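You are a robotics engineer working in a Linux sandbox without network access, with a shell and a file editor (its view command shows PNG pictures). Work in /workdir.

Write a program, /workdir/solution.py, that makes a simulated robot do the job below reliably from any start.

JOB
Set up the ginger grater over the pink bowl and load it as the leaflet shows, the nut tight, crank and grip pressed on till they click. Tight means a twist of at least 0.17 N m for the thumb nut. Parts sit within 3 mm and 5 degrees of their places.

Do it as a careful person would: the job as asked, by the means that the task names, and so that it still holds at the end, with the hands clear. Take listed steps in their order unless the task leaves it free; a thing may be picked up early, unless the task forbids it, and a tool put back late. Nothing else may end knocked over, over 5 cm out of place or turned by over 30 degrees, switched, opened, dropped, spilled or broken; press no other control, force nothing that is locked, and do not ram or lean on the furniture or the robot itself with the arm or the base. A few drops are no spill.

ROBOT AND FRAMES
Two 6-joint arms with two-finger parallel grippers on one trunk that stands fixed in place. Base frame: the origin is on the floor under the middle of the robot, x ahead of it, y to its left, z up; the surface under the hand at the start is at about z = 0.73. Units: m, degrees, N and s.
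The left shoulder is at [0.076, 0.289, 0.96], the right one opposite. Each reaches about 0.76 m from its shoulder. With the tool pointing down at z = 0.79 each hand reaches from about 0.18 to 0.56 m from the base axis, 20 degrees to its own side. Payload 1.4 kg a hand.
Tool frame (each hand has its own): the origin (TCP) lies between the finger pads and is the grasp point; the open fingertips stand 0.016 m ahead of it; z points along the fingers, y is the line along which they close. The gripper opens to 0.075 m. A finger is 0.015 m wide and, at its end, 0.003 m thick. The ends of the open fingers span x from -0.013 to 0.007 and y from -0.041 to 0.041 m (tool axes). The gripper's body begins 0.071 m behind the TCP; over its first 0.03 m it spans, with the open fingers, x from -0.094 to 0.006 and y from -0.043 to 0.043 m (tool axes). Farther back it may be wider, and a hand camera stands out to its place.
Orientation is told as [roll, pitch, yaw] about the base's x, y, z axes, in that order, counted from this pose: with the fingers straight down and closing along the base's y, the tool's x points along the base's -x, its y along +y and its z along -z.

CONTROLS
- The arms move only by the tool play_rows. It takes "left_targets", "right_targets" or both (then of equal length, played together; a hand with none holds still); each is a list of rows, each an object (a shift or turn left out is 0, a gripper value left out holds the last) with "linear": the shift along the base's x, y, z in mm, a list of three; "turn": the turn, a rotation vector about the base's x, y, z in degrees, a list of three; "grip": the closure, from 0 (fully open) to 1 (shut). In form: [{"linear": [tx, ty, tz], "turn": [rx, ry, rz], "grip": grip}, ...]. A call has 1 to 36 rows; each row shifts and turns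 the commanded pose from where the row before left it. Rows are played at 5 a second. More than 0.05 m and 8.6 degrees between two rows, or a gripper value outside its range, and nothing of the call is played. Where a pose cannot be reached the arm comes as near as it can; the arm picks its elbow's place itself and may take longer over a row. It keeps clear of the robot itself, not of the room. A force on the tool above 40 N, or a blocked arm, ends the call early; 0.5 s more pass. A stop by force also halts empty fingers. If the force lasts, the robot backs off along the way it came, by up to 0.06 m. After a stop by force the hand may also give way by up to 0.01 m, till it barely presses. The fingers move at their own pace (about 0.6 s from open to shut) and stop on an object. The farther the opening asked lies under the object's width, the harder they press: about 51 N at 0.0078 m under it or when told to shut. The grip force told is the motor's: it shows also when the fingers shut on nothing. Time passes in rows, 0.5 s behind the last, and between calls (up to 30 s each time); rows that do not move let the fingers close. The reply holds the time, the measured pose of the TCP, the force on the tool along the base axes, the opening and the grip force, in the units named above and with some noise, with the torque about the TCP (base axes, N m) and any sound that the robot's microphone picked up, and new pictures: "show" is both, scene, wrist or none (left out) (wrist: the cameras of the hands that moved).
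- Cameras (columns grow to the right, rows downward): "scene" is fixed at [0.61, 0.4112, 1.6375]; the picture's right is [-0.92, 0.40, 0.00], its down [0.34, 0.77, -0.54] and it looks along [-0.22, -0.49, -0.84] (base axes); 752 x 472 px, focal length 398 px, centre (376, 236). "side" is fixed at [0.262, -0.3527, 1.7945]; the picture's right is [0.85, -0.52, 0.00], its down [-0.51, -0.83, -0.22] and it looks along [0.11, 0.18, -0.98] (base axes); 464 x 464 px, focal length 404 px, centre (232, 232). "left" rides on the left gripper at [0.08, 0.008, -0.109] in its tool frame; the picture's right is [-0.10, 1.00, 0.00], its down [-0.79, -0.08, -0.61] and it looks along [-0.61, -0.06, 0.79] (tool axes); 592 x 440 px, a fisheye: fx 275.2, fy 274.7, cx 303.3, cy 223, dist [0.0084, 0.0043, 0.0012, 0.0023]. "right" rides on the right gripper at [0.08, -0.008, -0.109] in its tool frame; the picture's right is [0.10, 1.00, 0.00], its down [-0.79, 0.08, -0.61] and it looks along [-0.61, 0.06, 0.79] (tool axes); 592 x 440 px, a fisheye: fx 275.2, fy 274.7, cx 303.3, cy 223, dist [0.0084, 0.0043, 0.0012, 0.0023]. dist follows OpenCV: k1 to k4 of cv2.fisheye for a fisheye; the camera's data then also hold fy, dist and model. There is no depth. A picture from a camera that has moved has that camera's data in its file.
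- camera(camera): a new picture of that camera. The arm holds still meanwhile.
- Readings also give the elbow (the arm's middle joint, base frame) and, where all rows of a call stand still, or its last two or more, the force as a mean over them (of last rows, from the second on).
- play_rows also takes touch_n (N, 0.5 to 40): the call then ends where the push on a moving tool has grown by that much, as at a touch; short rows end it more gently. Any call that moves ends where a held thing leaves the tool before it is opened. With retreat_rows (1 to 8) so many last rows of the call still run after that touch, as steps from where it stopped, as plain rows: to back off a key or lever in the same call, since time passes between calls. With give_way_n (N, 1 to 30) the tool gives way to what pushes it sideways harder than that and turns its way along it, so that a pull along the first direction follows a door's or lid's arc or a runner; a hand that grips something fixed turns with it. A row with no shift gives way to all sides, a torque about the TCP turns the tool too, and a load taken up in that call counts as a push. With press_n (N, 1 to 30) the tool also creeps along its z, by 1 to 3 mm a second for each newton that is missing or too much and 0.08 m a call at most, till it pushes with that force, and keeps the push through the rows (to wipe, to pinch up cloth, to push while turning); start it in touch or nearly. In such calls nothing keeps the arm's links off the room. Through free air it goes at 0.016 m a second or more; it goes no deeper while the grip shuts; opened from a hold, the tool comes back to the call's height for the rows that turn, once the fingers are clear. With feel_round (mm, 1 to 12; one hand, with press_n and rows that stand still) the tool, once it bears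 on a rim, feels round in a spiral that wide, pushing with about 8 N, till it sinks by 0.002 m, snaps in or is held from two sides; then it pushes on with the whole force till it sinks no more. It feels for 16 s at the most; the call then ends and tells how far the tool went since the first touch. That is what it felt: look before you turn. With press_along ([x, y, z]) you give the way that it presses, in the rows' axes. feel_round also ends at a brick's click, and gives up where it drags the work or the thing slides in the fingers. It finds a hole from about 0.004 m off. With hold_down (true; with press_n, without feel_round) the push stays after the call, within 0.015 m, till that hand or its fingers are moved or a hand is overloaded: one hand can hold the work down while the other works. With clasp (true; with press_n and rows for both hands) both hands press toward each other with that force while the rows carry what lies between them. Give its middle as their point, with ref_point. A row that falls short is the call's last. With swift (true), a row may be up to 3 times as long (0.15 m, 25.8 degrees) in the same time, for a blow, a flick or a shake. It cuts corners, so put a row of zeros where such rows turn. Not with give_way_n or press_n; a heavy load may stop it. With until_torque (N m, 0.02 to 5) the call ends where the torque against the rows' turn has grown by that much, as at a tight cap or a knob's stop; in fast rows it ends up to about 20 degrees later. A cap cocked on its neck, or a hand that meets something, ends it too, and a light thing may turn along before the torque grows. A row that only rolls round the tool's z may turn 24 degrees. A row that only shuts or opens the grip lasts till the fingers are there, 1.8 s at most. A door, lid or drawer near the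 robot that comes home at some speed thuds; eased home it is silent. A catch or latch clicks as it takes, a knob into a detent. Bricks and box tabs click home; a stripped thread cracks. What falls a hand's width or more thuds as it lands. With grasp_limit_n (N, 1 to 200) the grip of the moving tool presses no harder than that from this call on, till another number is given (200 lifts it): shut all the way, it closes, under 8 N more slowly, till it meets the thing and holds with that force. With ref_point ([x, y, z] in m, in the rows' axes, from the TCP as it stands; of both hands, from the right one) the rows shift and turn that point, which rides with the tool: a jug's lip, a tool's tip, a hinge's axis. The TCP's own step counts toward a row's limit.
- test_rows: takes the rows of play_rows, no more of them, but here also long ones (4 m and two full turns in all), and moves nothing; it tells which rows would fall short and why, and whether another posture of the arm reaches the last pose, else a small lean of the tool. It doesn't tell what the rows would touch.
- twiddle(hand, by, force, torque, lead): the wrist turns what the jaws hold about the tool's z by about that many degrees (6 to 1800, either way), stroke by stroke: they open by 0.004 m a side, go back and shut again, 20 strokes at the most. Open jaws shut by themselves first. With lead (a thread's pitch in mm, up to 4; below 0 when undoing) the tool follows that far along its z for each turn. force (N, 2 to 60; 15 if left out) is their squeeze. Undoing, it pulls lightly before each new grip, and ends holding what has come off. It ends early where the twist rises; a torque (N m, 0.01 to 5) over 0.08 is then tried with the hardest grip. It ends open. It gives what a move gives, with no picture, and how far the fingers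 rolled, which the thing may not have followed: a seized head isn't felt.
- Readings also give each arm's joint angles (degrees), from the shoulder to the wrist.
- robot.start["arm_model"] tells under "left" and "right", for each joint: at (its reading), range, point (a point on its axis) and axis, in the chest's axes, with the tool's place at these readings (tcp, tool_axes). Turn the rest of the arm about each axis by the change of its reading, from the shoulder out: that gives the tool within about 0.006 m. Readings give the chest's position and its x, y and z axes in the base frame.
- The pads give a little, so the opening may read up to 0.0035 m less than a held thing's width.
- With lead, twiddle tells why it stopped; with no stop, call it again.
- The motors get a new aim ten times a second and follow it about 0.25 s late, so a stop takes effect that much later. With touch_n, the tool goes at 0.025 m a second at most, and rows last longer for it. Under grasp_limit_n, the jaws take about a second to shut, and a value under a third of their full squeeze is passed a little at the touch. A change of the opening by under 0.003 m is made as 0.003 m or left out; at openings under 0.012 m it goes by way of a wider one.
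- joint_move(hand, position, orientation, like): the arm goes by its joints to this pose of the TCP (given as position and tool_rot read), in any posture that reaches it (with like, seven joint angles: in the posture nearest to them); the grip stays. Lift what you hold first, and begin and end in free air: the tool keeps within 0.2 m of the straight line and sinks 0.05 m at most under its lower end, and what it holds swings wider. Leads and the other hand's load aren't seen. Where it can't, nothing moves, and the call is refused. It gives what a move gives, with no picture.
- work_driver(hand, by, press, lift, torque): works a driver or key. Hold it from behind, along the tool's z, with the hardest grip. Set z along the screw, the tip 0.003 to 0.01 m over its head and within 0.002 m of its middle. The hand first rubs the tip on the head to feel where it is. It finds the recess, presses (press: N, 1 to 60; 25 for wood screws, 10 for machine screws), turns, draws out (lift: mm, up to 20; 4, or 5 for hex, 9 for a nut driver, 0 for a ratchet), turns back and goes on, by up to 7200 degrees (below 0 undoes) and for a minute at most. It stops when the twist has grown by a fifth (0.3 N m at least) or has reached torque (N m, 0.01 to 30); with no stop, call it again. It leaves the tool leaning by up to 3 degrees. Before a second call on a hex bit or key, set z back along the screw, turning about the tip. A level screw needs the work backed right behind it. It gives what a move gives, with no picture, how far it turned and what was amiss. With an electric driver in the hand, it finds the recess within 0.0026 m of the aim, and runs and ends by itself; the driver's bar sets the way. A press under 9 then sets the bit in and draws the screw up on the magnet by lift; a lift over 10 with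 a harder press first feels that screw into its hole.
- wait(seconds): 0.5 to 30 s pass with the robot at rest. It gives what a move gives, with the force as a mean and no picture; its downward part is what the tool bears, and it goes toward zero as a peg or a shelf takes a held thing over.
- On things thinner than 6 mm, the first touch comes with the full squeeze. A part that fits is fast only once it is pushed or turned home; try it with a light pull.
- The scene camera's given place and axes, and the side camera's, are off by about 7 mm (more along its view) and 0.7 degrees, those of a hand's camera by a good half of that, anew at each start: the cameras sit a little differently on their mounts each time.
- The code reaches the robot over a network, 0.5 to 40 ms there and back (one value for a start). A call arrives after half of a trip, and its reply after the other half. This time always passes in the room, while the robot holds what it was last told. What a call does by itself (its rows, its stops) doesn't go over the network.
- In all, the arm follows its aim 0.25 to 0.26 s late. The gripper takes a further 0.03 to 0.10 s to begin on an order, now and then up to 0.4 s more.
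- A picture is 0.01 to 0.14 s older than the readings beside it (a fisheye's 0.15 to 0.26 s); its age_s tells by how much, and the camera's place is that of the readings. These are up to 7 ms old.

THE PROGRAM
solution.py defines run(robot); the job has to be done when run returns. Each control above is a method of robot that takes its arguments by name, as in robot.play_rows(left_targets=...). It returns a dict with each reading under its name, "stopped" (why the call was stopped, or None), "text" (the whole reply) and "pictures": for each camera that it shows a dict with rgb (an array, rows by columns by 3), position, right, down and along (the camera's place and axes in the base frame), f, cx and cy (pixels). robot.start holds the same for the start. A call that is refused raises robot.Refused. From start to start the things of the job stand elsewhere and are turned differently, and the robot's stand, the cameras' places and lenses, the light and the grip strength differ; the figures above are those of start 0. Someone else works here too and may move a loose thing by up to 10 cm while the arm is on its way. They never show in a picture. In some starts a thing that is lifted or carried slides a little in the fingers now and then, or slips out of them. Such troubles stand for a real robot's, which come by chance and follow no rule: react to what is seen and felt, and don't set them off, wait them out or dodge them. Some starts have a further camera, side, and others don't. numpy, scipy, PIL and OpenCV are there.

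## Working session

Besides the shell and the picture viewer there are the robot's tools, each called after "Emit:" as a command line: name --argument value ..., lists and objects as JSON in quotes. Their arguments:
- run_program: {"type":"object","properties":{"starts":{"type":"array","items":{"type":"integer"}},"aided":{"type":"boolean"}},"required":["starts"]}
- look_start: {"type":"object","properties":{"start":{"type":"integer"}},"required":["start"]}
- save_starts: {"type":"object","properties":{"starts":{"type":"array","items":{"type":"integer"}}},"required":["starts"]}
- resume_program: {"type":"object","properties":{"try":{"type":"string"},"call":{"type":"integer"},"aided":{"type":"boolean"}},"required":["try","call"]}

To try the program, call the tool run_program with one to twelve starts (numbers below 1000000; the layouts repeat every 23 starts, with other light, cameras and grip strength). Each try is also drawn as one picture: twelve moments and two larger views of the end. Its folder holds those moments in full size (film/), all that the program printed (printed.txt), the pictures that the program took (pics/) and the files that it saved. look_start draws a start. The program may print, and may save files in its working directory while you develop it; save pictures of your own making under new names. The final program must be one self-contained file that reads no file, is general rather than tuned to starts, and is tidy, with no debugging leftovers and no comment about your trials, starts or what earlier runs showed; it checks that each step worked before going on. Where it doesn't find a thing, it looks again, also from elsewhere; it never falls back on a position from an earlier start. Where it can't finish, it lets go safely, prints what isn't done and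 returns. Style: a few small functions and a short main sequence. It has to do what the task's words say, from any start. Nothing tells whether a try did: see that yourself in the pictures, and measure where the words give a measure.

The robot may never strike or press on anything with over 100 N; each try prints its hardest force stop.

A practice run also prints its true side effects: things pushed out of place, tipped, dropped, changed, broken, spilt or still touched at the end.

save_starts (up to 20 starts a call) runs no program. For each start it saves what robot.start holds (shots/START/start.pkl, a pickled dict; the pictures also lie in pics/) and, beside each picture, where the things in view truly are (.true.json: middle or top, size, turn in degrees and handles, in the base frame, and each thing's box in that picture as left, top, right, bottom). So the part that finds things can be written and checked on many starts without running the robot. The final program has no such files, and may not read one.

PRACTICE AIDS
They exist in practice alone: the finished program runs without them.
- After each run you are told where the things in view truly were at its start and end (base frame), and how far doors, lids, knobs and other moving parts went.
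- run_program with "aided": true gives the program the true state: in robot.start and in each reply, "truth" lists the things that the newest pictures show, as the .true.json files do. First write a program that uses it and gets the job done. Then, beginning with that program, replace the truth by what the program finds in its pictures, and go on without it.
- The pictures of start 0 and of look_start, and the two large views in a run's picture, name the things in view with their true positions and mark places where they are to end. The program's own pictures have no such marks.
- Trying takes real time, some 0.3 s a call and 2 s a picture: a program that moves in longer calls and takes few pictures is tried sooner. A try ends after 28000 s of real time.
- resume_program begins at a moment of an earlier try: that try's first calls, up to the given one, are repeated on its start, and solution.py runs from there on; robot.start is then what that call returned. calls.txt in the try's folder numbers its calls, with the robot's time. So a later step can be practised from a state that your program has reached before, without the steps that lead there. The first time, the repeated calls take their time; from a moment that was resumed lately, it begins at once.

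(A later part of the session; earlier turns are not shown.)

```bash
cd /workdir/dev; N=330 PAD=30 python3 show.py 057_start121 778:grip 794:grip 797:grip 800:grip; cp ../v/a.png ../v/b.png;  N=330 PAD=30 python3 show.py 057_start114 1091:grip 1092:grip 1107:grip 1108:grip; python3 -c "
import cv2,numpy as np
cv2.imwrite('../v/a.png',np.vstack([cv2.imread('../v/b.png'),cv2.imread('../v/a.png')]))"; cd ..; for d in runs/05[67]_start*; do echo -n "${d#runs/} "; awk '/STEP grip/{f=1} /STEP letting/{f=0} f' $d/log.txt | sed -n '/> enter/,$p' | grep 'slid\|miss\|heard\|wobble' | sed 's/  */ /g; s/\[ /[/g' | awk '{ if($2=="miss") printf "m%s ", $5; else if($2=="slid") printf "[%s F%s] ", $3,$7; else if($3=="wobble") printf "W "; else printf "%s ", $NF}' | cut -c1-170; done
```

```text
056_start200 m16.2 [4.03 F4.16] m12.2 m16.5 [4.26 F4.64] m12.3 m16.1 [3.31 F2.96] m12.8 m16.3 [3.32 F3.64] m13. m16.7 [7.93 F2.46] m8.8 m8.3 [10.73 F5.36] m-2.4 m-0.6 snap 
056_start201 056_start202 056_start203 m16.7 [7.73 F0.95] m9. m8.4 [7.89 F3.79] m0.6 m2.2 snap 
056_start204 056_start205 m16.5 [12.32 F-2.80] m4.2 m3.2 [3.62 F2.43] m-0.3 m2.5 snap 
056_start206 056_start207 057_start112 m16. [7.29 F0.60] m8.7 m8.9 [10.32 F6.34] m-1.5 m-0.1 snap 
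057_start113 m15.9 [10.50 F2.34] m5.3 m6.1 [6.01 F6.41] m0.2 m2.9 snap 
057_start114 m16.1 [7.55 F11.15] m8.5 m8.5 [3.49 F13.62] m5.1 W m3.1 m6.8 m16.6 [11.12 F3.87] m5.4 m4.1 [3.67 F7.83] m0.4 m1.5 snap 
057_start115 m17.5 [1.22 F4.21] m16.3 m16.7 [7.99 F3.28] m8.7 m9. [7.41 F6.67] m1.6 m4.6 snap 
057_start116 m16.3 [11.59 F3.04] m4.6 m4.7 [4.14 F5.36] m0.6 m3.3 snap 
057_start117 m16.1 [7.38 F4.82] m8.7 m8.6 [6.27 F4.34] m2.4 m4.4 snap 
057_start118 m16.5 [14.07 F3.02] m2.3 m3.2 [2.64 F5.84] m0.6 m3.7 snap 
057_start119 m16.5 [7.57 F6.78] m8.9 m8.6 [8.33 F8.32] m0.4 m2.9 snap 
057_start120 m16.3 [12.23 F7.65] m4. m3.9 [4.72 F6.55] m-0.7 m0.9 snap 
057_start121 m17.3 [9.24 F2.27] m8. m8.1 [4.63 F3.59] m3.6 W m3.3 m5.7 
057_start122 m15.9 [7.33 F-0.98] m8.6 m9. [8.83 F3.22] m0.3 m1.4 snap 
057_start124 m15.5 [12.05 F6.98] m3.4 m4.6 [3.77 F14.57] m0.9 m3.7 snap 
```

View /workdir/v/a.png

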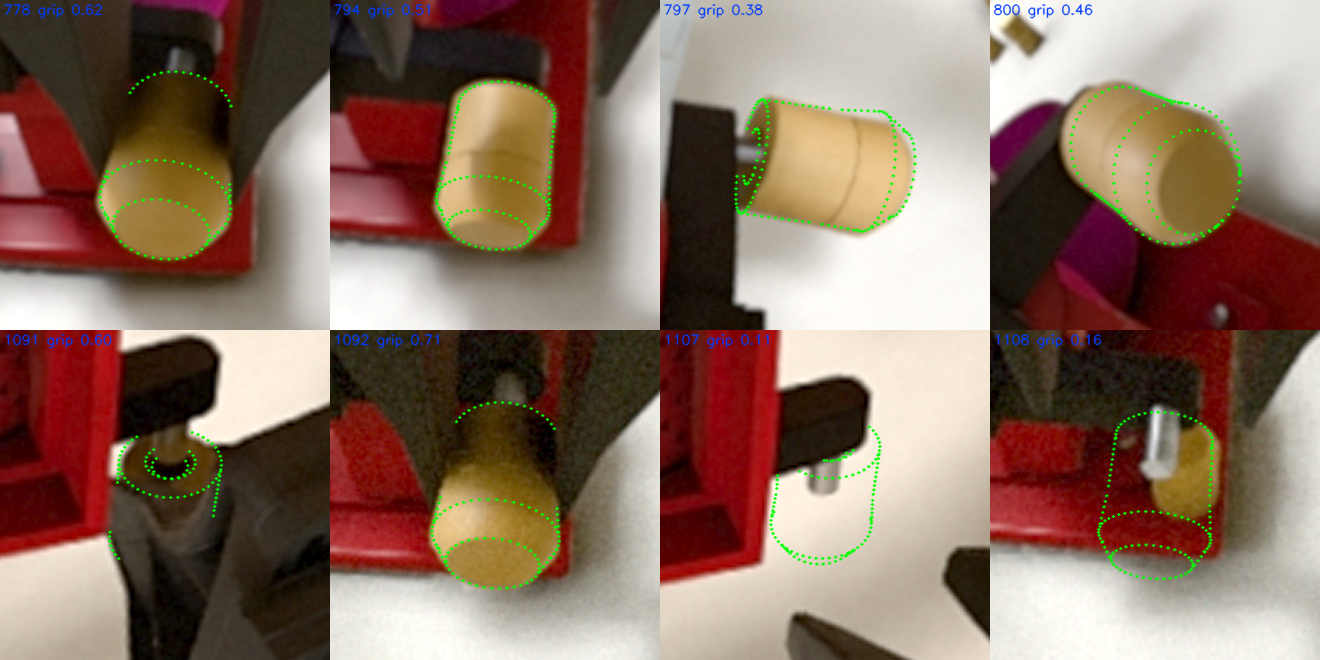

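```bash
cd /workdir; for d in runs/05[3-7]_start*; do awk '/STEP grip/{f=1} /STEP letting/{f=0} f' $d/log.txt | sed 's/  */ /g; s/\[ /[/g' | awk -v d=${d#runs/} '/> pick right grip/{g=$6" "$7" "$8" "$9" "$10" "$11} /> confirm/{c=1;next} c&&/miss/{print g,"  ",$5,d;c=0}'; done | sort; cd dev; cat > t_gp.py <<'E'
exec(open('t_dbg.py').read())
for z in (13,15,17,19):
  print(z,end=': ')
  for t in (-115,-110,-105,-100,-95,-90,-85,-80,-75,-70,-65,-60,60,70,80,90,100,110):
    g=pinch((0,0,z),bite=7,tilts=[t])[0]
    r=[]
    for f in (90,-90,75,105):
      r.append(next(s for s in np.arange(-5,15,.5) if gap_to([(CRANK.shape,EYE)],*hand_balls((GRIP_PLACE@shift(z=s)@turn('z',f)@g)[None],np.array([24.])))[0]>0))
    print(f'{t}:{max(r)}',end=' ')
    if z==13 and t in(-80,-70,80,100): print(to_step(g).round(1),end=' ')
  print()
E
python3 t_gp.py
```

```text
[-6.9 0. 18.8 163.1 -0. 76.1]    -0.1 057_start112
[-6.9 0. 18.8 163.1 -0. 76.1]    1.4 053_start66
[-6.9 0. 18.8 163.1 -0. 76.1]    1.4 055_start102
[-6.9 0. 18.8 163.1 -0. 76.1]    4.6 053_start66
[-8.2 0. 16.8 0. 115. -0.    -0.8 054_start54
[-8.2 0. 16.8 151.8 -0. 96.7]    0.9 057_start120
[-8.2 0. 16.8 151.8 -0. 96.7]    1.6 053_start67
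[-8.2 0. 16.8 151.8 -0. 96.7]    2. 055_start101
[-8.2 0. 16.8 151.8 -0. 96.7]    2.1 053_start67
[-8.2 0. 16.8 151.8 -0. 96.7]    2.5 056_start205
[-8.5 0. 16.1 0. 110. 0.    1.9 054_start50
[-8.5 0. 16.1 147.4 -0. 103.2]    1.4 057_start122
[-8.5 0. 16.1 147.4 -0. 103.2]    2. 055_start106
[-8.5 0. 16.1 147.4 -0. 103.2]    2.9 057_start113
[-8.5 0. 16.1 147.4 -0. 103.2]    3.7 057_start124
[-8.5 0. 16.1 147.4 -0. 103.2]    4.6 057_start115
[-8.7 0. 15.3 0. 105. 0.    -0.5 055_start100
[-8.7 0. 15.3 142.8 -0. 109.6]    -0.5 055_start104
[-8.7 0. 15.3 142.8 -0. 109.6]    0.4 053_start68
[-8.7 0. 15.3 142.8 -0. 109.6]    1.6 054_start70
[-8.7 0. 15.3 142.8 -0. 109.6]    2.1 055_start110
[-8.7 0. 15.3 142.8 -0. 109.6]    2.2 054_start72
[-8.7 0. 15.3 142.8 -0. 109.6]    2.2 056_start203
[-8.7 0. 15.3 142.8 -0. 109.6]    2.9 055_start107
[-8.7 0. 15.3 142.8 -0. 109.6]    2.9 057_start119
[-8.7 0. 15.3 142.8 -0. 109.6]    3.1 055_start111
[-8.7 0. 15.3 142.8 -0. 109.6]    3.3 057_start116
[-8.7 0. 15.3 142.8 -0. 109.6]    4.6 054_start60
[-8.7 0. 15.3 142.8 -0. 109.6]    6.5 053_start68
[-8.9 0. 14.6 137.9 -0. 115.7]    1.9 053_start48
[-8.9 0. 14.6 137.9 -0. 115.7]    2.6 053_start64
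[-8.9 0. 14.6 137.9 -0. 115.7]    2.6 053_start65
[-8.9 0. 14.6 137.9 -0. 115.7]    2.6 054_start63
[-8.9 0. 14.6 137.9 -0. 115.7]    3. 054_start58
[-8.9 0. 14.6 137.9 -0. 115.7]    3.1 053_start48
[-8.9 0. 14.6 137.9 -0. 115.7]    3.4 053_start65
[-8.9 0. 14.6 137.9 -0. 115.7]    3.7 057_start118
[-8.9 0. 14.6 137.9 -0. 115.7]    4.4 053_start64
[-8.9 0. 14.6 137.9 -0. 115.7]    4.4 057_start117
[-8.9 0. 14.6 137.9 -0. 115.7]    5.3 055_start109
[-8.9 0. 14.6 137.9 -0. 115.7]    5.7 057_start121
[-8.9 0. 14.6 137.9 -0. 115.7]    6.8 053_start63
[-8.9 0. 14.6 137.9 -0. 115.7]    7.9 055_start108
[-9. 0. 13.8 132.7 -0. 121.6]    6.8 057_start114
[0. 5.2 20.4 107.3 -107.3 33.8]    -0.6 056_start200
[3.2 -5.5 19.4 -69.2 -119.8 -28.7]    1.5 057_start114
13: -115:1.5 -110:0.5 -105:-1.0 -100:-2.0 -95:-4.0 -90:-4.5 -85:-4.5 -80:-4.0 [ -8.9   0.   14.6   0.  100.    0. ] -75:-3.5 -70:-3.0 [ -8.5   0.   16.1   0.  110.    0. ] -65:-3.0 -60:-3.0 60:-4.0 70:-2.0 80:0.0 [   8.9    0.    14.6    0.  -100.     0. ] 90:1.0 100:11.0 [  8.9   0.   11.4   0.  -80.    0. ] Traceback (most recent call last):
  File "/workdir/dev/t_gp.py", line 8, in <module>
    r.append(next(s for s in np.arange(-5,15,.5) if gap_to([(CRANK.shape,EYE)],*hand_balls((GRIP_PLACE@shift(z=s)@turn('z',f)@g)[None],np.array([24.])))[0]>0))
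             ~~~~^^^^^^^^^^^^^^^^^^^^^^^^^^^^^^^^^^^^^^^^^^^^^^^^^^^^^^^^^^^^^^^^^^^^^^^^^^^^^^^^^^^^^^^^^^^^^^^^^^^^^^^^^^^^^^^^^^^^^^^^^^^^^^^^^^^^^^^^^^^^^
StopIteration
```

```bash
cd /workdir; cat > B <<'E'
#!/bin/bash
# B run pattern n : the n lines before each matching setback
X="${X:-set_jaws\|> take_hold\|> insert\|grp \|> scan\|> find\|> frame_m}" C=${C:-115} /workdir/L $1 | grep -m${M:-1} -B$3 "SETBACK.*$2"
E
chmod +x B; ./B 057_start113 'held up' 12; echo; ./B 057_start113 'not seen' 24; echo; ./B 057_start112 'met some' 9; echo; ./B 057_start118 'met some' 9; echo; M=2 ./B 057_start115 'met some' 8
```

```text
 709 > travel right [6.3 60. 58. 27.4 7.1 -96.]
 712 see r crank 0.87 96 d [1.5 -1.5 0. 0.4 0.2 0.2] sd 6.90
 712 see r crank 0.87 95 d [0. -0.1 -0. 0.2 -0. -0.1] sd 1.14
 712 see r grip 0.68 5 d [0.4 0.2 0.1 -0.1 -0. 0.1] sd 1.95
 712 > pick right crank [-6. 10.4 9. 87.8 23.5 23.5] 18
 713 > travel right [-14.8 73.7 37. 66.1 23.7 104.]
 716 see r crank 0.91 92 d [-0.7 -1.2 0.6 -0.4 0.6 -0.3] sd 5.12
 718 see r crank 0.92 104 d [2. 0.7 -1. -0.1 0.5 -0.2] sd 1.22
 720 see r crank 0.90 127 d [0.5 0.3 -0.6 0.1 0. 0.2] sd 0.97
 725 see r crank 0.91 140 d [0.4 -0. -0.6 0.9 -0.7 -0.1] sd 2.31
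 725 > set_down right [556. -272.2 743. 79.5 -53.8 -60.8]
 725 > travel right [17. 59.1 68.6 54.5 -25.1 -91.5]
 727 SETBACK the right arm was held up

 814 see r crank 0.87 90 d [-0. 0.3 0.1 -0.1 -0. -0.1] sd 0.59
 818 miss [-0. -0.1 14.5 -0.1 0.3 0.9]
 822 slid 5.58 of 7.62 F -0.16
 822 miss [-1. 0.1 8.8 -0.7 -0.2 0.7]
 823 miss [-0.4 0.3 9.7 -0.9 -0.8 0.8]
 826 slid 1.07 of 13.68 F 1.92
 826 miss [-1.1 0.8 8.7 -1.4 -0.8 0.6]
 826 > wobble right _
 827 miss [-0.4 1.8 6.1 -0.8 -0.9 1.1]
 827 > let_go right drum
 829 !! play_rows None heard: thud
 830 > confirm _
 830 miss [1.9 1.9 9.9 -1.5 -0.8 1.]
 831 see l drum 0.88 105 d [-1.1 -0.2 0.5 0. -0.2 0.] sd 0.77
 831 see l crank 0.09 4 d [0.1 0. -0.1 -0. 0. 0.6] sd 4.01
 832 see r drum 0.78 32 d [0.7 0.7 0.1 0.4 -0.1 -0.2] sd 1.69
 832 see r crank 0.19 17 d [-0.1 0.1 -10.6 -0.1 -0.3 1.] sd 4.05
 832 > travel right [8.6 46.5 71.1 51.7 25.5 1.4]
 835 see r drum 0.73 8 d [-0.3 -2. -1. 0.2 -0.2 0.2] sd 2.25
 835 see r crank 0.29 46 d [0.4 -1.1 -2.6 -0.1 0.3 2.9] sd 4.27
 835 > travel right [28.3 48.1 57.3 63. 0.4 44.6]
 837 see r drum 0.89 63 d [0.4 1. 1. -0.4 0.1 -0.3] sd 2.33
 837 see r crank 0.06 8 d [0. -0.1 -7.3 -0.2 -0.1 -0.4] sd 4.02
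 837 > lose crank
 837 SETBACK the crank is not seen in its place

1040 see r crank 0.79 86 d [0.4 -0.7 -0.6 0. -0. -0.1] sd 0.99
1042 see r housing 0.78 123 d [0.2 0.1 -0.2 -0.1 -0.2 -0.] sd 0.89
1042 see r crank 0.74 60 d [0.5 -0.3 -0.1 0. -0. 0.] sd 0.76
1043 LAG [-2.6 -3.4 0.1]
1044 LAG [-1.9 -3.7 0.9]
1045 LAG [-1.2 -3.7 1.4]
1049 slid 5.80 of 15 F 2.55
1057 !! play_rows None heard: snap
1060 LAG [-2.9 -4.3 0.5]
1060 SETBACK the right hand met something

 937 see l drum 0.79 68 d [-0.4 -0.1 0.1 0. -0.2 0.] sd 0.73
 937 see l crank 0.52 19 d [-0.1 -0.2 -0.7 0. -0.1 -2.2] sd 4.02
 938 see r drum 0.87 34 d [-0.2 0.9 -0.4 -0.1 -0. -0.1] sd 1.68
 938 see r crank 0.72 64 d [0.1 -0.7 0.7 0.4 -0.1 -4.2] sd 4.02
 938 > press_crank right crank
 939 > travel right [-27.5 31.3 141.2 7.2 70.5 50.3]
 942 see r housing 0.75 112 d [1. -0.7 1.3 -0.4 0.6 0.6] sd 2.27
 942 see r crank 0.76 82 d [1.2 -0.3 -0.8 0. 0.2 -1.4] sd 1.29
 944 LAG [5. 2.7 -0.4]
 944 SETBACK the right hand met something

 47 see l housing 0.71 84 d [0.7 -0.7 -0. 0.1 -0.2 -0.7] sd 4.24
 47 see l base 0.93 343 d [0. 0. 0.2 0. -0. 0.] sd 0.68
 47 plan [536.9 12.6] 4.87 (1 466 -13 -35) (0 451 -102 -75) (1 438 -28 -107) ()
 47 > drag _ 1 .. ..
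 47 > travel left [20. -10. 110. 65. 0. 0.]
 49 > travel right [22. 61.9 53.5 40.5 14.1 -20.6]
 52 see r base 0.75 277 d [-1.1 0.3 0.7 -0.3 -0.1 -0.2] sd 6.39
 54 see r base 0.72 268 d [-0.4 0.6 -0. -0. -0. 0.] sd 1.62
 56 SETBACK the right hand met something
--
 953 see l crank 0.00 0 d [-0. 0. 0. 0. 0. 0.] sd 4.32
 954 see r drum 0.71 20 d [-1. 1. -2. -0. -0.6 -0.1] sd 1.58
 954 see r crank 0.94 116 d [0.1 -0.5 -1.6 0.1 -1. -6.4] sd 4.07
 954 > press_crank right crank
 955 > travel right [-15.2 54. 105.9 62.6 72.4 72.8]
 958 see r housing 0.77 108 d [0.8 0.3 0.1 -0.1 -0. -0.1] sd 1.29
 958 see r crank 0.73 81 d [-0. -0.6 -1.8 0.3 -0. -0.6] sd 1.49
 960 LAG [4.3 2.7 -2.6]
 960 SETBACK the right hand met something
```

```bash
cd /workdir; ls; wc -l src/*; cat src/75_handle*
```

```text
B
L
S
T
dev
old
pics
runs
shots
solution.py
src
start0
v
    92 src/10_geometry.py
    43 src/15_kinematics.py
   126 src/20_shapes.py
   131 src/30_parts.py
   154 src/40_vision.py
   168 src/50_world.py
   183 src/60_arm.py
   166 src/65_plan.py
   144 src/67_grasps.py
   221 src/70_find.py
   281 src/75_handle.py
   136 src/76_base.py
    80 src/77_nut.py
   111 src/78_crank.py
    54 src/79_ginger.py
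    50 src/80_job.py
  2140 total
# ---------------------------------------------------------------- picking up and putting down

class Seat:
    """Where a thing belongs on its host, and for how long a stretch it slides in; the first grasp may leave it short by so much,
    and the jaws have so much to spare for letting go."""

    def __init__(self, thing, host, place, depth, push=9, clear=20, mouth=8, short=0, spare=12, handicap=0, arm=None):
        self.thing, self.host, self.place, self.depth, self.push, self.short = thing, host, place, depth, push, short
        self.clear, self.mouth, self.spare, self.handicap, self.arm, self.fold = depth + clear, depth + mouth, spare, handicap, arm, EYE

    @property
    def pose(self):
        return self.host.pose @ self.place @ self.fold

    @property
    def miss(self):
        return to_step(inv(self.pose) @ self.thing.pose)

    @property
    def up(self):
        return (EYE if self.host is self.thing.world else self.pose)[:3, 2]

    def over(self, height, aside=EYE):
        """The pose of the tool that holds the thing so high over the seat."""
        return shift(*height * self.up) @ self.pose @ aside @ inv(self.thing.place)

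    def costs(self, arm):
        pose = self.pose @ shift(z=self.short)
        costs = grasp_costs(arm, self.thing, [pose], pose[:3, 2] * (self.clear - self.short), self.spare - 2)[0].min(0)
        return costs + (self.handicap if self.arm in (None, arm) else np.inf)


def look(arm, *things):
    """Takes a picture, and tells whether it shows the last of the things."""
    view, world = photograph(arm), arm.world
    grater = [t for t in world.things if t is world.base or t.fitted]
    together = list(dict.fromkeys(t for t in (*things, *grater) if t in grater))
    if things[0] in grater and len(together) > 1:
        observe(view, *together)
    return [observe(view, thing).score > SEEN for thing in things][-1]


def make_sure(arm, thing):
    """Checks from close by that a loose thing is still there, and lies the way round that it was taken to."""
    view, eye, twin = photograph(arm), arm.camera.pose, thing.kind.twin
    found = observe(view, thing)
    if found.score < SEEN:
        thing.known, thing.lead = 0.01, 0.0
        arm.shun()
        raise Setback(f"the {thing.name} is not where it was")
    if twin is not None:
        turned = best_fit(view, [(thing.shape, EYE)], found.pose @ twin, spread(2, 2), blockers_for(eye, [thing], [arm]))
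        if turned.merit > found.merit + 0.07:
            lay_down(thing, thing.pose @ twin, 4)
            thing.lead = 1.0
            raise Setback(f"the {thing.name} lies the other way round")


def take_hold(arm, thing, grasp, width):
    set_jaws(arm, opening(width))
    travel(arm, arm.joints_for(thing.pose @ grasp @ shift(z=-50)))
    for back in (22, 0, 0):
        if back and not thing.fitted:
            make_sure(arm, thing)
        else:
            look(arm, thing)
        glide(arm, thing.pose @ grasp @ shift(z=-back))
    settle(arm, thing.pose @ grasp)
    arm.busy = True
    set_jaws(arm, 0, thing.kind.squeeze)
    if not -min(4.5, 0.75 * width) < arm.width - width < 3:
        arm.shun()
        raise Setback(f"the fingers did not close on the {thing.name}")


def pick(arm, thing, grasp, width):
    take_hold(arm, thing, grasp, width)
    thing.hang_on(arm)
    thing.loosen(spread(1.5, 3))
    arm.pinch = arm.width
    glide(arm, shift(*LIFT) @ arm.pose)
    look(arm, thing)


def let_go(arm, parent=None, spare=14):
    drive({arm: arm.read}, 0.4)
    if arm.held:
        arm.held.hang_on(parent)
    arm.busy = False
    set_jaws(arm, arm.width + spare)
    glide(arm, arm.pose @ shift(z=-45))


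def carry_to(arm, seat):
    """Carries the held thing to just over its seat, turned the way that suits the arm best."""
    thing = seat.thing
    joints = arm.joints_for(np.array([seat.over(height, thing.kind.folds) for height in (seat.short, seat.clear)]))
    room, gap = slack(joints).min(0), elbow_room(arm, thing, joints[0], arm.width + seat.spare)
    best = np.argmax(np.minimum(room, 20) + gap - norm(joints[0] - arm.read) / 20 + 10 * np.minimum(np.minimum(room, gap), 3))
    seat.fold = seat.fold @ thing.kind.folds[best]
    travel(arm, joints[1, best])


def set_down(arm, pose):
    thing = arm.held
    seat = Seat(thing, arm.world, pose, 0, clear=LIFT[2])
    carry_to(arm, seat)
    look(arm, thing)
    with contextlib.suppress(Blocked):
        glide(arm, seat.over(16))
        for height in (12, 8, 5):
            nudge(arm, seat.over(height))
        slide(arm, -seat.up, 16, 2)
    let_go(arm, arm.world)
    lay_down(thing, at_rest(thing, shift(*(thing.pose - pose)[:3, 3]) @ pose), 8)
    thing.rests = thing.kind.falls if thing.fallen else thing.kind.rests


def rake_path(arm, thing):
    """A mark, and joint angles that lay the fingertips over a thing's far edge, by choice near an end, and draw them back."""
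    world, (x, y, _) = arm.world, thing.middle - SHOULDER[arm.side]
    outward = shift(*thing.middle) @ turn("z", np.degrees(math.atan2(y, x)))
    points = np.mgrid[-40:60, -22:23:22, -20:50].reshape(3, -1).T
    points = points[thing.shape.gap(at(inv(thing.pose) @ outward, points)) < 0]
    edges = [max(points[points[:, 1] == side], key=sum) for side in np.unique(points[:, 1])]
    tools = np.array([shift(*edge) @ turn("y", pitch) @ turn("z", roll) @ shift(z=-16)
                      for edge in edges for pitch in range(115, 175, 3) for roll in (-90, 90)])
    joints = arm.joints_for(outward @ shift((6, 6, -35, -75), 0, (24, 0, 0, 0))[:, None] @ tools)
    gaps = elbow_room(arm, thing, joints.reshape(-1, 6), 0).reshape(4, -1).min(0)
    fixtures = obstacles(world, thing, *(t for t in world.loose if t not in (world.base, world.drum)))
    free = (slack(joints).min(0) > 2) & (gap_to(fixtures, *arm_balls(arm, joints.reshape(-1, 6), 0)).reshape(4, -1).min(0) > 8)
    marks = np.where(free, np.minimum(gaps, 25) + abs(tools[:, 1, 3]) / 3, -np.inf)
    return marks.max(), joints[:, marks.argmax()]


def rake(thing):
    """Draws a thing that no grasp reaches nearer, or first makes room for that."""
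    world = thing.world
    mark, path, arm = max(((*rake_path(arm, thing), arm) for arm in world.arms if not arm.busy), key=lambda plan: plan[0])
    if np.isinf(mark):
        raise Setback(f"the {thing.name} is out of reach")
    over, touch, _, end = arm.links(path)[-1]
    for other in world.loose:
        if other not in (thing, world.base, world.drum) and gap_to([(other.shape, other.pose)], *arm_balls(arm, path, 0)).min() < 10:
            return clear_away(other, on_table(*other.middle[:2]), on_table(*end[:2, 3]))
    over, pull = inv(thing.pose) @ over, (end - touch)[:3, 3]
    rest(arm.other)
    set_jaws(arm, 0)
    travel(arm, path[0])
    look(arm, thing)
    settle(arm, thing.pose @ over)
    slide(arm, -EYE[2, :3], 35, 2)
    goals = arm.joints_for(shift(*np.outer(pull, np.linspace(0, 1, 20))) @ arm.pose)
    play({arm: goals + arm.strain(goals, 2 * unit(pull) - (0, 0, 3))})
    glide(arm, shift(*LIFT) @ arm.pose)
    lay_down(thing, shift(*pull / 2) @ thing.pose)


def fetch(thing, goal, pick_up=True):
    """Hands a thing on by way of the table till one grasp takes it to its goal. Tells the arm for that grasp."""
    for _ in range(8):
        locate(thing)
        if neighbour := hindrance(thing):
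            clear_away(neighbour, on_table(*thing.middle[:2]), on_table(*neighbour.middle[:2]))
            continue
        if np.isinf(lifting_cost(thing)) and (thing.fallen or thing.middle[2] < TABLE + 16):
            rake(thing)
            continue
        arm, grasp, width, stop = next_hop(thing, goal)
        if stop is not None or pick_up:
            rest(arm.other)
            pick(arm, thing, grasp, width)
        if stop is None:
            return arm
        set_down(arm, stop)
    raise Setback(f"the {thing.name} does not get to where it is needed")


def put_aside(arm, spots):
    """Sets the held thing down on the handiest of the spots."""
    thing = arm.held
    joints = arm.joints_for((shift(z=[[0], [LIFT[2]]]) @ spots)[:, :, None] @ thing.kind.folds @ inv(thing.place))
    room = slack(joints).min(0)
    spot, fold = np.nonzero(room > 2)
    gap = elbow_room(arm, thing, joints[0, spot, fold], arm.width + 14)
    if not (gap > 2).any():
        raise Setback(f"there is no room to put the {thing.name} down")
    costs = 10 / room[spot, fold] + 12 / np.maximum(gap - 2, 0.01) + norm(spots[spot, :3, 3] - thing.middle) / 300
    set_down(arm, spots[spot[costs.argmin()]])


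def clear_away(thing, *kept):
    spots = free_spots(thing, *kept)
    put_aside(fetch(thing, lambda arm: grasp_costs(arm, thing, spots[:60], LIFT).min((0, 1), initial=np.inf)), spots)


# ---------------------------------------------------------------- fitting things

def watch(seat, arms):
    return any([look(arm, seat.host, seat.thing) for arm in arms])


def frame_mouth(arm, seat):
    """Brings the other hand's camera to bear on where the thing goes in."""
    mouth = at(seat.pose, (0, 0, seat.mouth))
    across = [seat.up, unit(mouth - arm.camera.pose[:3, 3])]
    if not arm.other.busy:
        with contextlib.suppress(Blocked):
            point_camera(arm.other, mouth, [seat.thing, seat.host], across, booked=[arm.joints_for(seat.over(seat.short))])
    watch(seat, [arm.other])


def enter(arm, seat, until):
    """Finds the way into the seat by light touches that spiral out from where the pictures show it."""
    watch(seat, [arm])
    frame_mouth(arm, seat)
    if not any(look(each, seat.host) for each in (arm.other, arm)):
        seat.host.known = 0.01
        raise Setback(f"the {seat.host.name} is not where it was")
    glide(arm, seat.over(seat.depth + 9))
    for touch in range(16):
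        if touch % 6 == 5:
            frame_mouth(arm, seat)
        aside = turn("z", 137.5 * touch) @ shift(0.55 * touch ** 0.5) @ turn("z", 1.2 * math.sin(touch) - 137.5 * touch)
        for height in (6, 4.5, 3, 1.5, 0):
            nudge(arm, seat.over(seat.depth + height, aside))
            if height == 6:
                hover = arm.aim
            if height == 6 and touch % 3 == 2 or height in (6, 3) and touch == 0:
                watch(seat, arm.world.arms)
        trim = arm.aim - arm.read
        slide(arm, -seat.up, seat.miss[2] - until, 2)
        if seat.miss[2] < until + 2:
            return drive({arm: arm.read + trim}, 0.25)
        drive({arm: hover + (hover - arm.read) / 2}, 0.25)
        seat.thing.loosen(spread(0.3, 0.7))
    raise Setback(f"the {seat.thing.name} does not go in")


def wobble(arm, seat):
    """Frees a thing that jams on its way in, and keeps the push on it meanwhile."""
    sides = turn("z", np.arange(13) * 60)
    goals = arm.joints_for(seat.over(seat.miss[2], sides @ turn("x", [2] * 12 + [0]) @ inv(sides)))
    play({arm: arm.aim + goals - goals[-1]})


def insert(arm, seat):
    carry_to(arm, seat)
    enter(arm, seat, max(seat.depth - 7, 0))
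    slide(arm, -seat.up, seat.miss[2] + 4, seat.push)
    if seat.miss[2] > max(2.5, seat.depth / 8):
        wobble(arm, seat)
    if seat.miss[2] > seat.short + 4:
        slide(arm, seat.up, seat.clear - seat.miss[2], 15)
        raise Setback(f"the {seat.thing.name} sticks")
    let_go(arm, seat.host)
    confirm(seat)


def fit_part(seat):
    insert(fetch(seat.thing, seat.costs), seat)


def confirm(seat):
    """Takes the thing as fitted, if a camera sees it so."""
    thing, arms = seat.thing, seat.thing.world.arms
    play = spread(0.4, 0.4, 4, 1, 1, 3) if seat.short else spread(0.4, 0.5)
    thing.put(seat.host, seat.place @ shift(z=np.clip(seat.miss[2], 0, seat.short)), play)
    seat.host.loosen(spread(0.5, 0.8) * seat.host.fitted)
    if watch(seat, arms):
        return
    for arm in [arm for arm in arms if not arm.busy] * 2:
        with contextlib.suppress(Blocked):
            rest(arm.other)
            point_camera(arm, thing.middle, [thing], [unit(thing.middle - arm.camera.pose[:3, 3])])
            if watch(seat, [arm]):
                return
    lose(thing)
    raise Setback(f"the {thing.name} is not seen in its place")
```

```bash
cd /workdir; cat src/78_crank* src/80_job* src/60_arm*
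```

```text
# ---------------------------------------------------------------- the drum, the crank and its grip

DRUM_PLACE = shift(-2.8, 0, 52.3) @ turn("y", -90)
CRANK_PLACE = shift(z=-44.6) @ turn("x", 180) @ turn("z", -90)
GRIP_PLACE = shift(56, 0, 14)


def fit_drum(world):
    """Slides the drum in, rolled as far as the arm's reach calls for."""
    seats = [Seat(world.drum, world.housing, DRUM_PLACE @ turn("z", -roll), 70, push=6, clear=38, mouth=-25, short=10, arm=world.left)
             for roll in (0, 9, 18, 27)]
    lifting = np.minimum(grasp_costs(world.left, world.drum, [world.drum.pose], LIFT)[0], 20)
    fit_part(min(seats, key=lambda seat: (lifting + seat.costs(world.left)).min() + seats.index(seat) / 3))


def back_drum(world, angle=0):
    """Takes hold of the drum with the left hand, and keeps it pushed into the housing."""
    arm, drum, way = world.left, world.drum, -world.drum.pose[:3, 2]
    take_hold(arm, drum, *best_grasp(arm, drum, DRUM, (8 if angle else 28) * way, angle))
    drive({arm: arm.read})
    slide(arm, way, 20, 6)
    drive({arm: arm.read + arm.strain(arm.read, 3 * way)})
    drum.put(world.housing, DRUM_PLACE @ turn("z", yaw_of(inv(DRUM_PLACE) @ drum.place)), spread(0.6, 0.6, 1.5, 1, 1, 3))
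    world.housing.loosen(spread(0.7, 1))


def press_crank(arm, crank):
    """Presses the hub on with the fingertips, while the other hand pushes back, till it clicks."""
    world, way = arm.world, -crank.pose[:3, 2]
    touch, _ = best_grasp(arm, crank, HUB_PRESS, 25 * way)
    set_jaws(arm, 0)
    travel(arm, arm.joints_for(crank.pose @ shift(z=35) @ touch))
    for height in (15, 0, -3):
        look(arm, world.housing, crank)
        glide(arm, crank.pose @ shift(z=height) @ touch)
    settle(arm, crank.pose @ shift(z=-3) @ touch)
    slide(arm, way, 15, 2)
    starts = {each: each.read for each in world.arms}
    for force in itertools.takewhile(lambda _: not world.clicked, range(5, 36, 3)):
        pushes = {arm: force * way, arm.other: -(force + 4) * way}
        drive({each: start + each.strain(start, pushes[each]) for each, start in starts.items()}, 0.1)
    drive({arm: starts[arm], arm.other: starts[arm.other] + arm.other.strain(starts[arm.other], -3 * way)}, 0.15)
    glide(arm, shift(*-40 * way) @ arm.pose)


def confirm_click(seat):
    if not seat.thing.world.clicked:
        confirm(seat)
        raise Setback(f"the {seat.thing.name} does not click")
    seat.thing.put(seat.host, seat.place @ turn("z", yaw_of(inv(seat.place) @ seat.thing.place)), spread(0.4, 0.4, 1, 1, 1, 3))


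def fit_crank(world):
    hub_hidden = np.where(CRANK.grasps[:, 0, 0] > 0, 20, 0)
    seat = Seat(world.crank, world.drum, CRANK_PLACE, 13.9, push=3, short=14, handicap=hub_hidden, arm=world.right)
    if not world.crank.fitted:
        later = Seat(world.grip, world.drum, CRANK_PLACE @ GRIP_PLACE, 16, short=8, arm=world.right)
        fetch(world.grip, later.costs, pick_up=False)
        carry_to(fetch(world.crank, seat.costs), seat)
        world.clicked = False
    if not world.left.busy:
        back_drum(world)
    if not world.crank.fitted:
        insert(world.right, seat)
    if not world.clicked:
        press_crank(world.right, world.crank)
    confirm_click(seat)


def fit_grip(world):
    """Slides the grip on its pin, and squeezes it home with the jaws across it and the crank."""
    arm, grip = world.right, world.grip
    seat = Seat(grip, world.crank, GRIP_PLACE, 16, push=3, short=8, arm=arm)
    if not grip.fitted:
        world.clicked = False
        crank_angle(world)
        fit_part(seat)
    if not world.clicked:
        take_hold(arm, grip, *best_grasp(arm, grip, GRIP_CLAMP))
        let_go(arm)
    confirm_click(seat)


def crank_angle(world):
    """Finds how the drum is turned. Tells how far it has to go on clockwise till the crank hangs down."""
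    arm, drum, crank = world.right, world.drum, world.crank
    point_camera(arm, crank.pose[:3, 3], [crank], crank.pose[:3, :2].T, 170)
    view = photograph(arm)
    observe(view, world.housing, world.column, world.base)
    group = [(t.shape, inv(crank.pose) @ t.pose) for t in (crank, world.grip) if t.fitted]
    guesses = {angle: inv(view.camera.pose) @ drum.pose @ turn("z", angle) @ crank.place for angle in range(-180, 180, 6)}
    merits = {angle: fit(view, group, guess, spread(2, 2, 2, 1, 1, 2), guess).merit for angle, guess in guesses.items()}
    drum.put(world.housing, drum.place @ turn("z", max(merits, key=merits.get)), spread(0.5, 0.5, 1.5, 0.5, 0.5, 5))
    if observe(view, crank).score < SEEN:
        raise Setback("the crank is not seen on its shaft")
    return yaw_of(inv(crank.pose) @ turn("y", 90))


def hang_crank(world):
    """Turns the drum till the crank hangs straight down, and leaves it pushed home."""
    for stroke in range(9):
        if world.left.busy:
            let_go(world.left)
        angle = np.clip(crank_angle(world), -25, 25)
        if abs(angle) < 3 * min(stroke, 2):
            return
        back_drum(world, angle)
        twist(world.left, world.drum.pose, angle, 4, 4)
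    raise Setback("the crank does not hang straight down")


# ---------------------------------------------------------------- the job

def steps(w):
    """The steps in the leaflet's order, each a name, a function and its argument."""
    return [("finding the parts", survey, w),
            ("setting the base in reach", site_base, w),
            ("bowl", fit_on_base, Seat(w.bowl, w.base, shift(-39, 0, 15.7), 3, push=2)),
            ("column", fit_on_base, Seat(w.column, w.base, shift(60, -11, 15.2), 15.8)),
            ("thumb nut", fit_nut, w),
            ("housing", fit_part, Seat(w.housing, w.column, shift(-5.5, 11, 52), 18)),
            ("drum", fit_drum, w),
            ("crank", fit_crank, w),
            ("grip", fit_grip, w),
            ("letting the crank hang", hang_crank, w),
            ("hopper", fit_part, Seat(w.hopper, w.housing, shift(-1.5, 0, 83.6), 13.4, push=7)),
            ("first ginger", load_ginger, w.ginger),
            ("second ginger", load_ginger, w.second_ginger),
            ("pusher", fit_part, Seat(w.pusher, w.hopper, shift(z=29), 27, push=2))]


def free_hands(arms):
    """Puts down what the hands carry, and lets go of what they hold."""
    for arm in arms * 3:
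        with contextlib.suppress(Setback):
            if arm.held:
                put_aside(arm, free_spots(arm.held))
            elif arm.busy:
                let_go(arm)


def attempt(world, name, step, argument):
    """Tries a step a few times, and tells whether it worked. The drum stays held while the crank stands out sideways."""
    for _ in range(8):
        try:
            step(argument)
            return True
        except (Setback, world.robot.Refused) as trouble:
            print(f"{name}: {trouble}")
            free_hands([world.right] if name in ("crank", "grip") and world.crank.fitted else world.arms)
    return False


def run(robot):
    world = World(robot)
    left = [name for name, *_ in itertools.dropwhile(lambda step: attempt(world, *step), steps(world))]
    free_hands(world.arms)
    for arm in world.arms:
        with contextlib.suppress(Setback):
            rest(arm)
    print("Not done: " + ", ".join(left) if left else "The grater is set up and loaded.")
# ---------------------------------------------------------------- moving the arms

MOUNT = {"left": from_step([80.2, 7.94, -108.6, -28.45, -31.37, 91.77]),
         "right": from_step([80.1, -7.85, -108.6, -30.56, -27.72, 81.11])}
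PLAY = np.array([0.15, 0.2, 0.2, 0.7, 0.7, 0.7])
FRICTION = np.array([0.1, 0.3, 0.25, 0.2, 0.15, 0.15])


class Arm(Frame):
    """The frame of a tool. The soft joints have an aim and a reading, and truly stand an error off the reading."""

    def __init__(self, world, side):
        super().__init__(Frame(world, shift(*SHOULDER[side]), spread(4, 0.7)), EYE, spread(1, 1, 1, 2.2, 2.2, 2.7))
        self.side, self.error, self.camera = side, np.zeros(6), Frame(self, MOUNT[side], spread(0))
        self.aim = self.read = self.reading()
        self.busy, self.pinch, self.mishaps = False, 0.0, np.zeros((0, 6))
        self.follow()

    def reading(self):
        roll, pitch, yaw = self.world.reply[self.side + "_tool_rot"]
        position = np.multiply(self.world.reply[self.side + "_position"], 1000)
        return joints_for(self.side, shift(*position) @ turn("z", yaw) @ turn("y", pitch) @ turn("x", roll) @ turn("y", 180))

    def follow(self):
        before, self.read, self.width = self.read, self.reading(), self.world.reply[self.side + "_width"] * 1000
        self.loosen(spread(*PLAY) * min(abs(self.read - before).max() / 60, 1))
        self.correct(0)

    def own_slopes(self):
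        return joint_slopes(self.side, self.read + self.error)

    def correct(self, step):
        self.error = self.error + step
        self.place = shift(*-SHOULDER[self.side]) @ links(self.side, self.read + self.error)[-1]

    def links(self, joints):
        return self.parent.pose @ shift(*-SHOULDER[self.side]) @ np.array(links(self.side, joints + self.error))

    def joints_for(self, tool):
        return joints_for(self.side, shift(*SHOULDER[self.side]) @ inv(self.parent.pose) @ tool) - self.error

    def strain(self, joints, force, point=(0, 0, 10)):
        """How far the aim has to lead the joints for a point of the tool to push with a force."""
        *frames, tool = self.links(joints)
        point = tool[..., :3, :3] @ point + tool[..., :3, 3]
        return np.stack([(np.cross(point - frame[..., :3, 3], force) * frame[..., :3, axis]).sum(-1)
                         for frame, axis in zip(frames, (2, 1, 1, 1, 2, 0))], -1) / STIFFNESS

    def sag(self, joints):
        return self.strain(joints, (0, 0, self.held.kind.weight if self.held else 0))

    @property
    def push(self):
        """The force that the tool exerts, beyond bearing its load."""
        slopes, lead = self.strain(self.read, np.eye(3)), self.aim - self.read - self.sag(self.read)
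        return np.linalg.lstsq((slopes / FRICTION).T, lead / FRICTION, rcond=None)[0]

    def shun(self):
        self.mishaps = np.vstack([self.mishaps, self.read])

    def dread(self, joints):
        """How often something went wrong near each set of joint angles."""
        return (cdist(joints * (2, 2, 2, 1, 1, 1), self.mishaps * (2, 2, 2, 1, 1, 1), "chebyshev") < 24).sum(1)

    def fingers(self):
        return [(FINGER, np.diag([1, side, 1, 1]) @ shift(y=self.width / 2)) for side in (1, -1)]

    @property
    def held(self):
        return next((thing for thing in self.world.things if thing.parent is self), None)


def note(world, reply):
    """Takes in what a move gave."""
    world.reply = reply
    world.clicked |= "snap" in reply["text"] or "click" in reply["text"]
    for arm in world.arms:
        arm.follow()
        if reply["stopped"] or f"{arm.side} hand out of reach" in reply["text"]:
            arm.aim = arm.read
    for arm in world.arms:
        if arm.held and arm.pinch and (arm.width < max(0.4 * arm.pinch, arm.pinch - 4) or "left the tool" in reply["text"]):
            feel_slip(arm, arm.held)
    if reply["stopped"]:
        raise Setback(f"a move was stopped: {reply['stopped']}")


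def feel_slip(arm, thing):
    """Shuts the jaws anew to feel whether a thing that has slid is still between them."""
    least, arm.pinch = min(0.4 * arm.pinch, 2), 0.0
    set_jaws(arm, 0, thing.kind.squeeze)
    if arm.width < least:
        lose(thing)
        raise Setback(f"the {thing.name} slipped out of the fingers")
    arm.pinch = arm.width
    thing.loosen(spread(6, 10))
    raise Setback(f"the {thing.name} slid in the fingers")


def rows_for(arm, path):
    tools = links(arm.side, path)[-1]
    return [dict(linear=(b - a)[:3, 3].tolist(), turn=to_step(b @ inv(a))[3:].tolist()) for a, b in zip(tools, tools[1:])]


def play(paths):
    """Takes the aim of one arm, or of both, along a path of joint angles."""
    world = next(iter(paths)).world
    rows = {arm: rows_for(arm, np.array([arm.aim, *path])) for arm, path in paths.items()}
    for first in range(0, max(map(len, rows.values())), 36):
        reply = world.robot.play_rows(**{arm.side + "_targets": rows[arm][first:first + 36] for arm in rows})
        for arm, path in paths.items():
            arm.aim = path[:first + 36][-1]
        note(world, reply)
        if "would meet" in world.reply["text"]:
            arm.shun()
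            raise Blocked("the robot was in its own way")


def drive(aims, pace=1.0, still=0):
    """Moves the aim of one arm, or of both, straight to new joint angles."""
    rough = [row for arm, aim in aims.items() for row in rows_for(arm, np.linspace(arm.aim, aim, 9))]
    count = int(8 * max(max(norm(row["linear"]) / 32, norm(row["turn"]) / 6.4) for row in rough) / pace) + 1
    shares = np.minimum(np.arange(1, count + still + 1) / count, 1)
    shares -= 0.04 * np.sin(2 * np.pi * shares) + 0.015 * np.sin(4 * np.pi * shares)
    play({arm: arm.aim + np.outer(shares, aim - arm.aim) for arm, aim in aims.items()})


def set_jaws(arm, width, squeeze=200):
    rows = [dict(grip=float(np.clip(1 - width / 75, 0, 1))), {}]
    note(arm.world, arm.world.robot.play_rows(**{arm.side + "_targets": rows}, grasp_limit_n=squeeze))


def ease(arm, aim, pace):
    """Moves the aim, and takes it back if the tool meets something."""
    drive({arm: aim}, pace)
    if norm(arm.push) > 8:
        drive({arm: arm.read + arm.sag(arm.read)})
        arm.shun()
        raise Blocked(f"the {arm.side} hand met something")


def nudge(arm, tool):
    """Moves the aim by nearly as much as the tool is off a pose."""
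    ease(arm, arm.aim + 0.8 * (arm.joints_for(tool) - arm.read), 0.25)


def slide(arm, way, length, push, stride=4):
    """Moves the tool along a line, pushing harder where it sticks. Tells how far it got."""
    start, trim, gone, force = arm.pose, arm.aim - arm.read, 0.0, 0.0
    while force <= push and gone < length:
        goal = arm.joints_for(shift(*way * min(gone + stride, length + 1.5)) @ start)
        drive({arm: goal + trim + arm.strain(goal, force * way)}, 0.15)
        before, gone = gone, (arm.pose - start)[:3, 3] @ way
        force = force + 1.5 if gone - before < 1.2 else max(force - 1.5, 0) if gone - before > 1.5 * stride else force
    return gone


def settle(arm, tool, tolerance=0.8, tries=4):
    for _ in range(tries):
        miss = to_step(inv(tool) @ arm.pose)
        if norm(miss[:3]) < tolerance and norm(miss[3:]) < 1.5 * tolerance:
            return
        nudge(arm, tool)


def glide(arm, tool, pace=0.3):
    """A short, straight move through free air."""
    goal = np.clip(arm.joints_for(tool), LOWEST - 1, HIGHEST + 1)
    ease(arm, goal + arm.sag(goal) + FRICTION * np.tanh((goal - arm.read) / 0.3), pace)


def photograph(arm):
    return View(arm.world.robot.camera(camera=arm.side)["pictures"][arm.side], arm.camera)


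def calibrate_camera(arm):
    """Finds how the camera sits on the hand from its picture of the open fingers."""
    view, guess = photograph(arm), inv(MOUNT[arm.side])
    doubt = carry(MOUNT[arm.side]) @ spread(4, 4, 6, 0.3, 0.3, 0.3) @ carry(MOUNT[arm.side]).T
    fits = [fit(view, arm.fingers(), guess, doubt, shift(z=z) @ guess, 24, reaches=(8, 4, 2, 2)) for z in (-10, -5, 0, 5, 10)]
    arm.camera.place, arm.lens = inv(max(fits, key=lambda found: found.merit).pose), view
```

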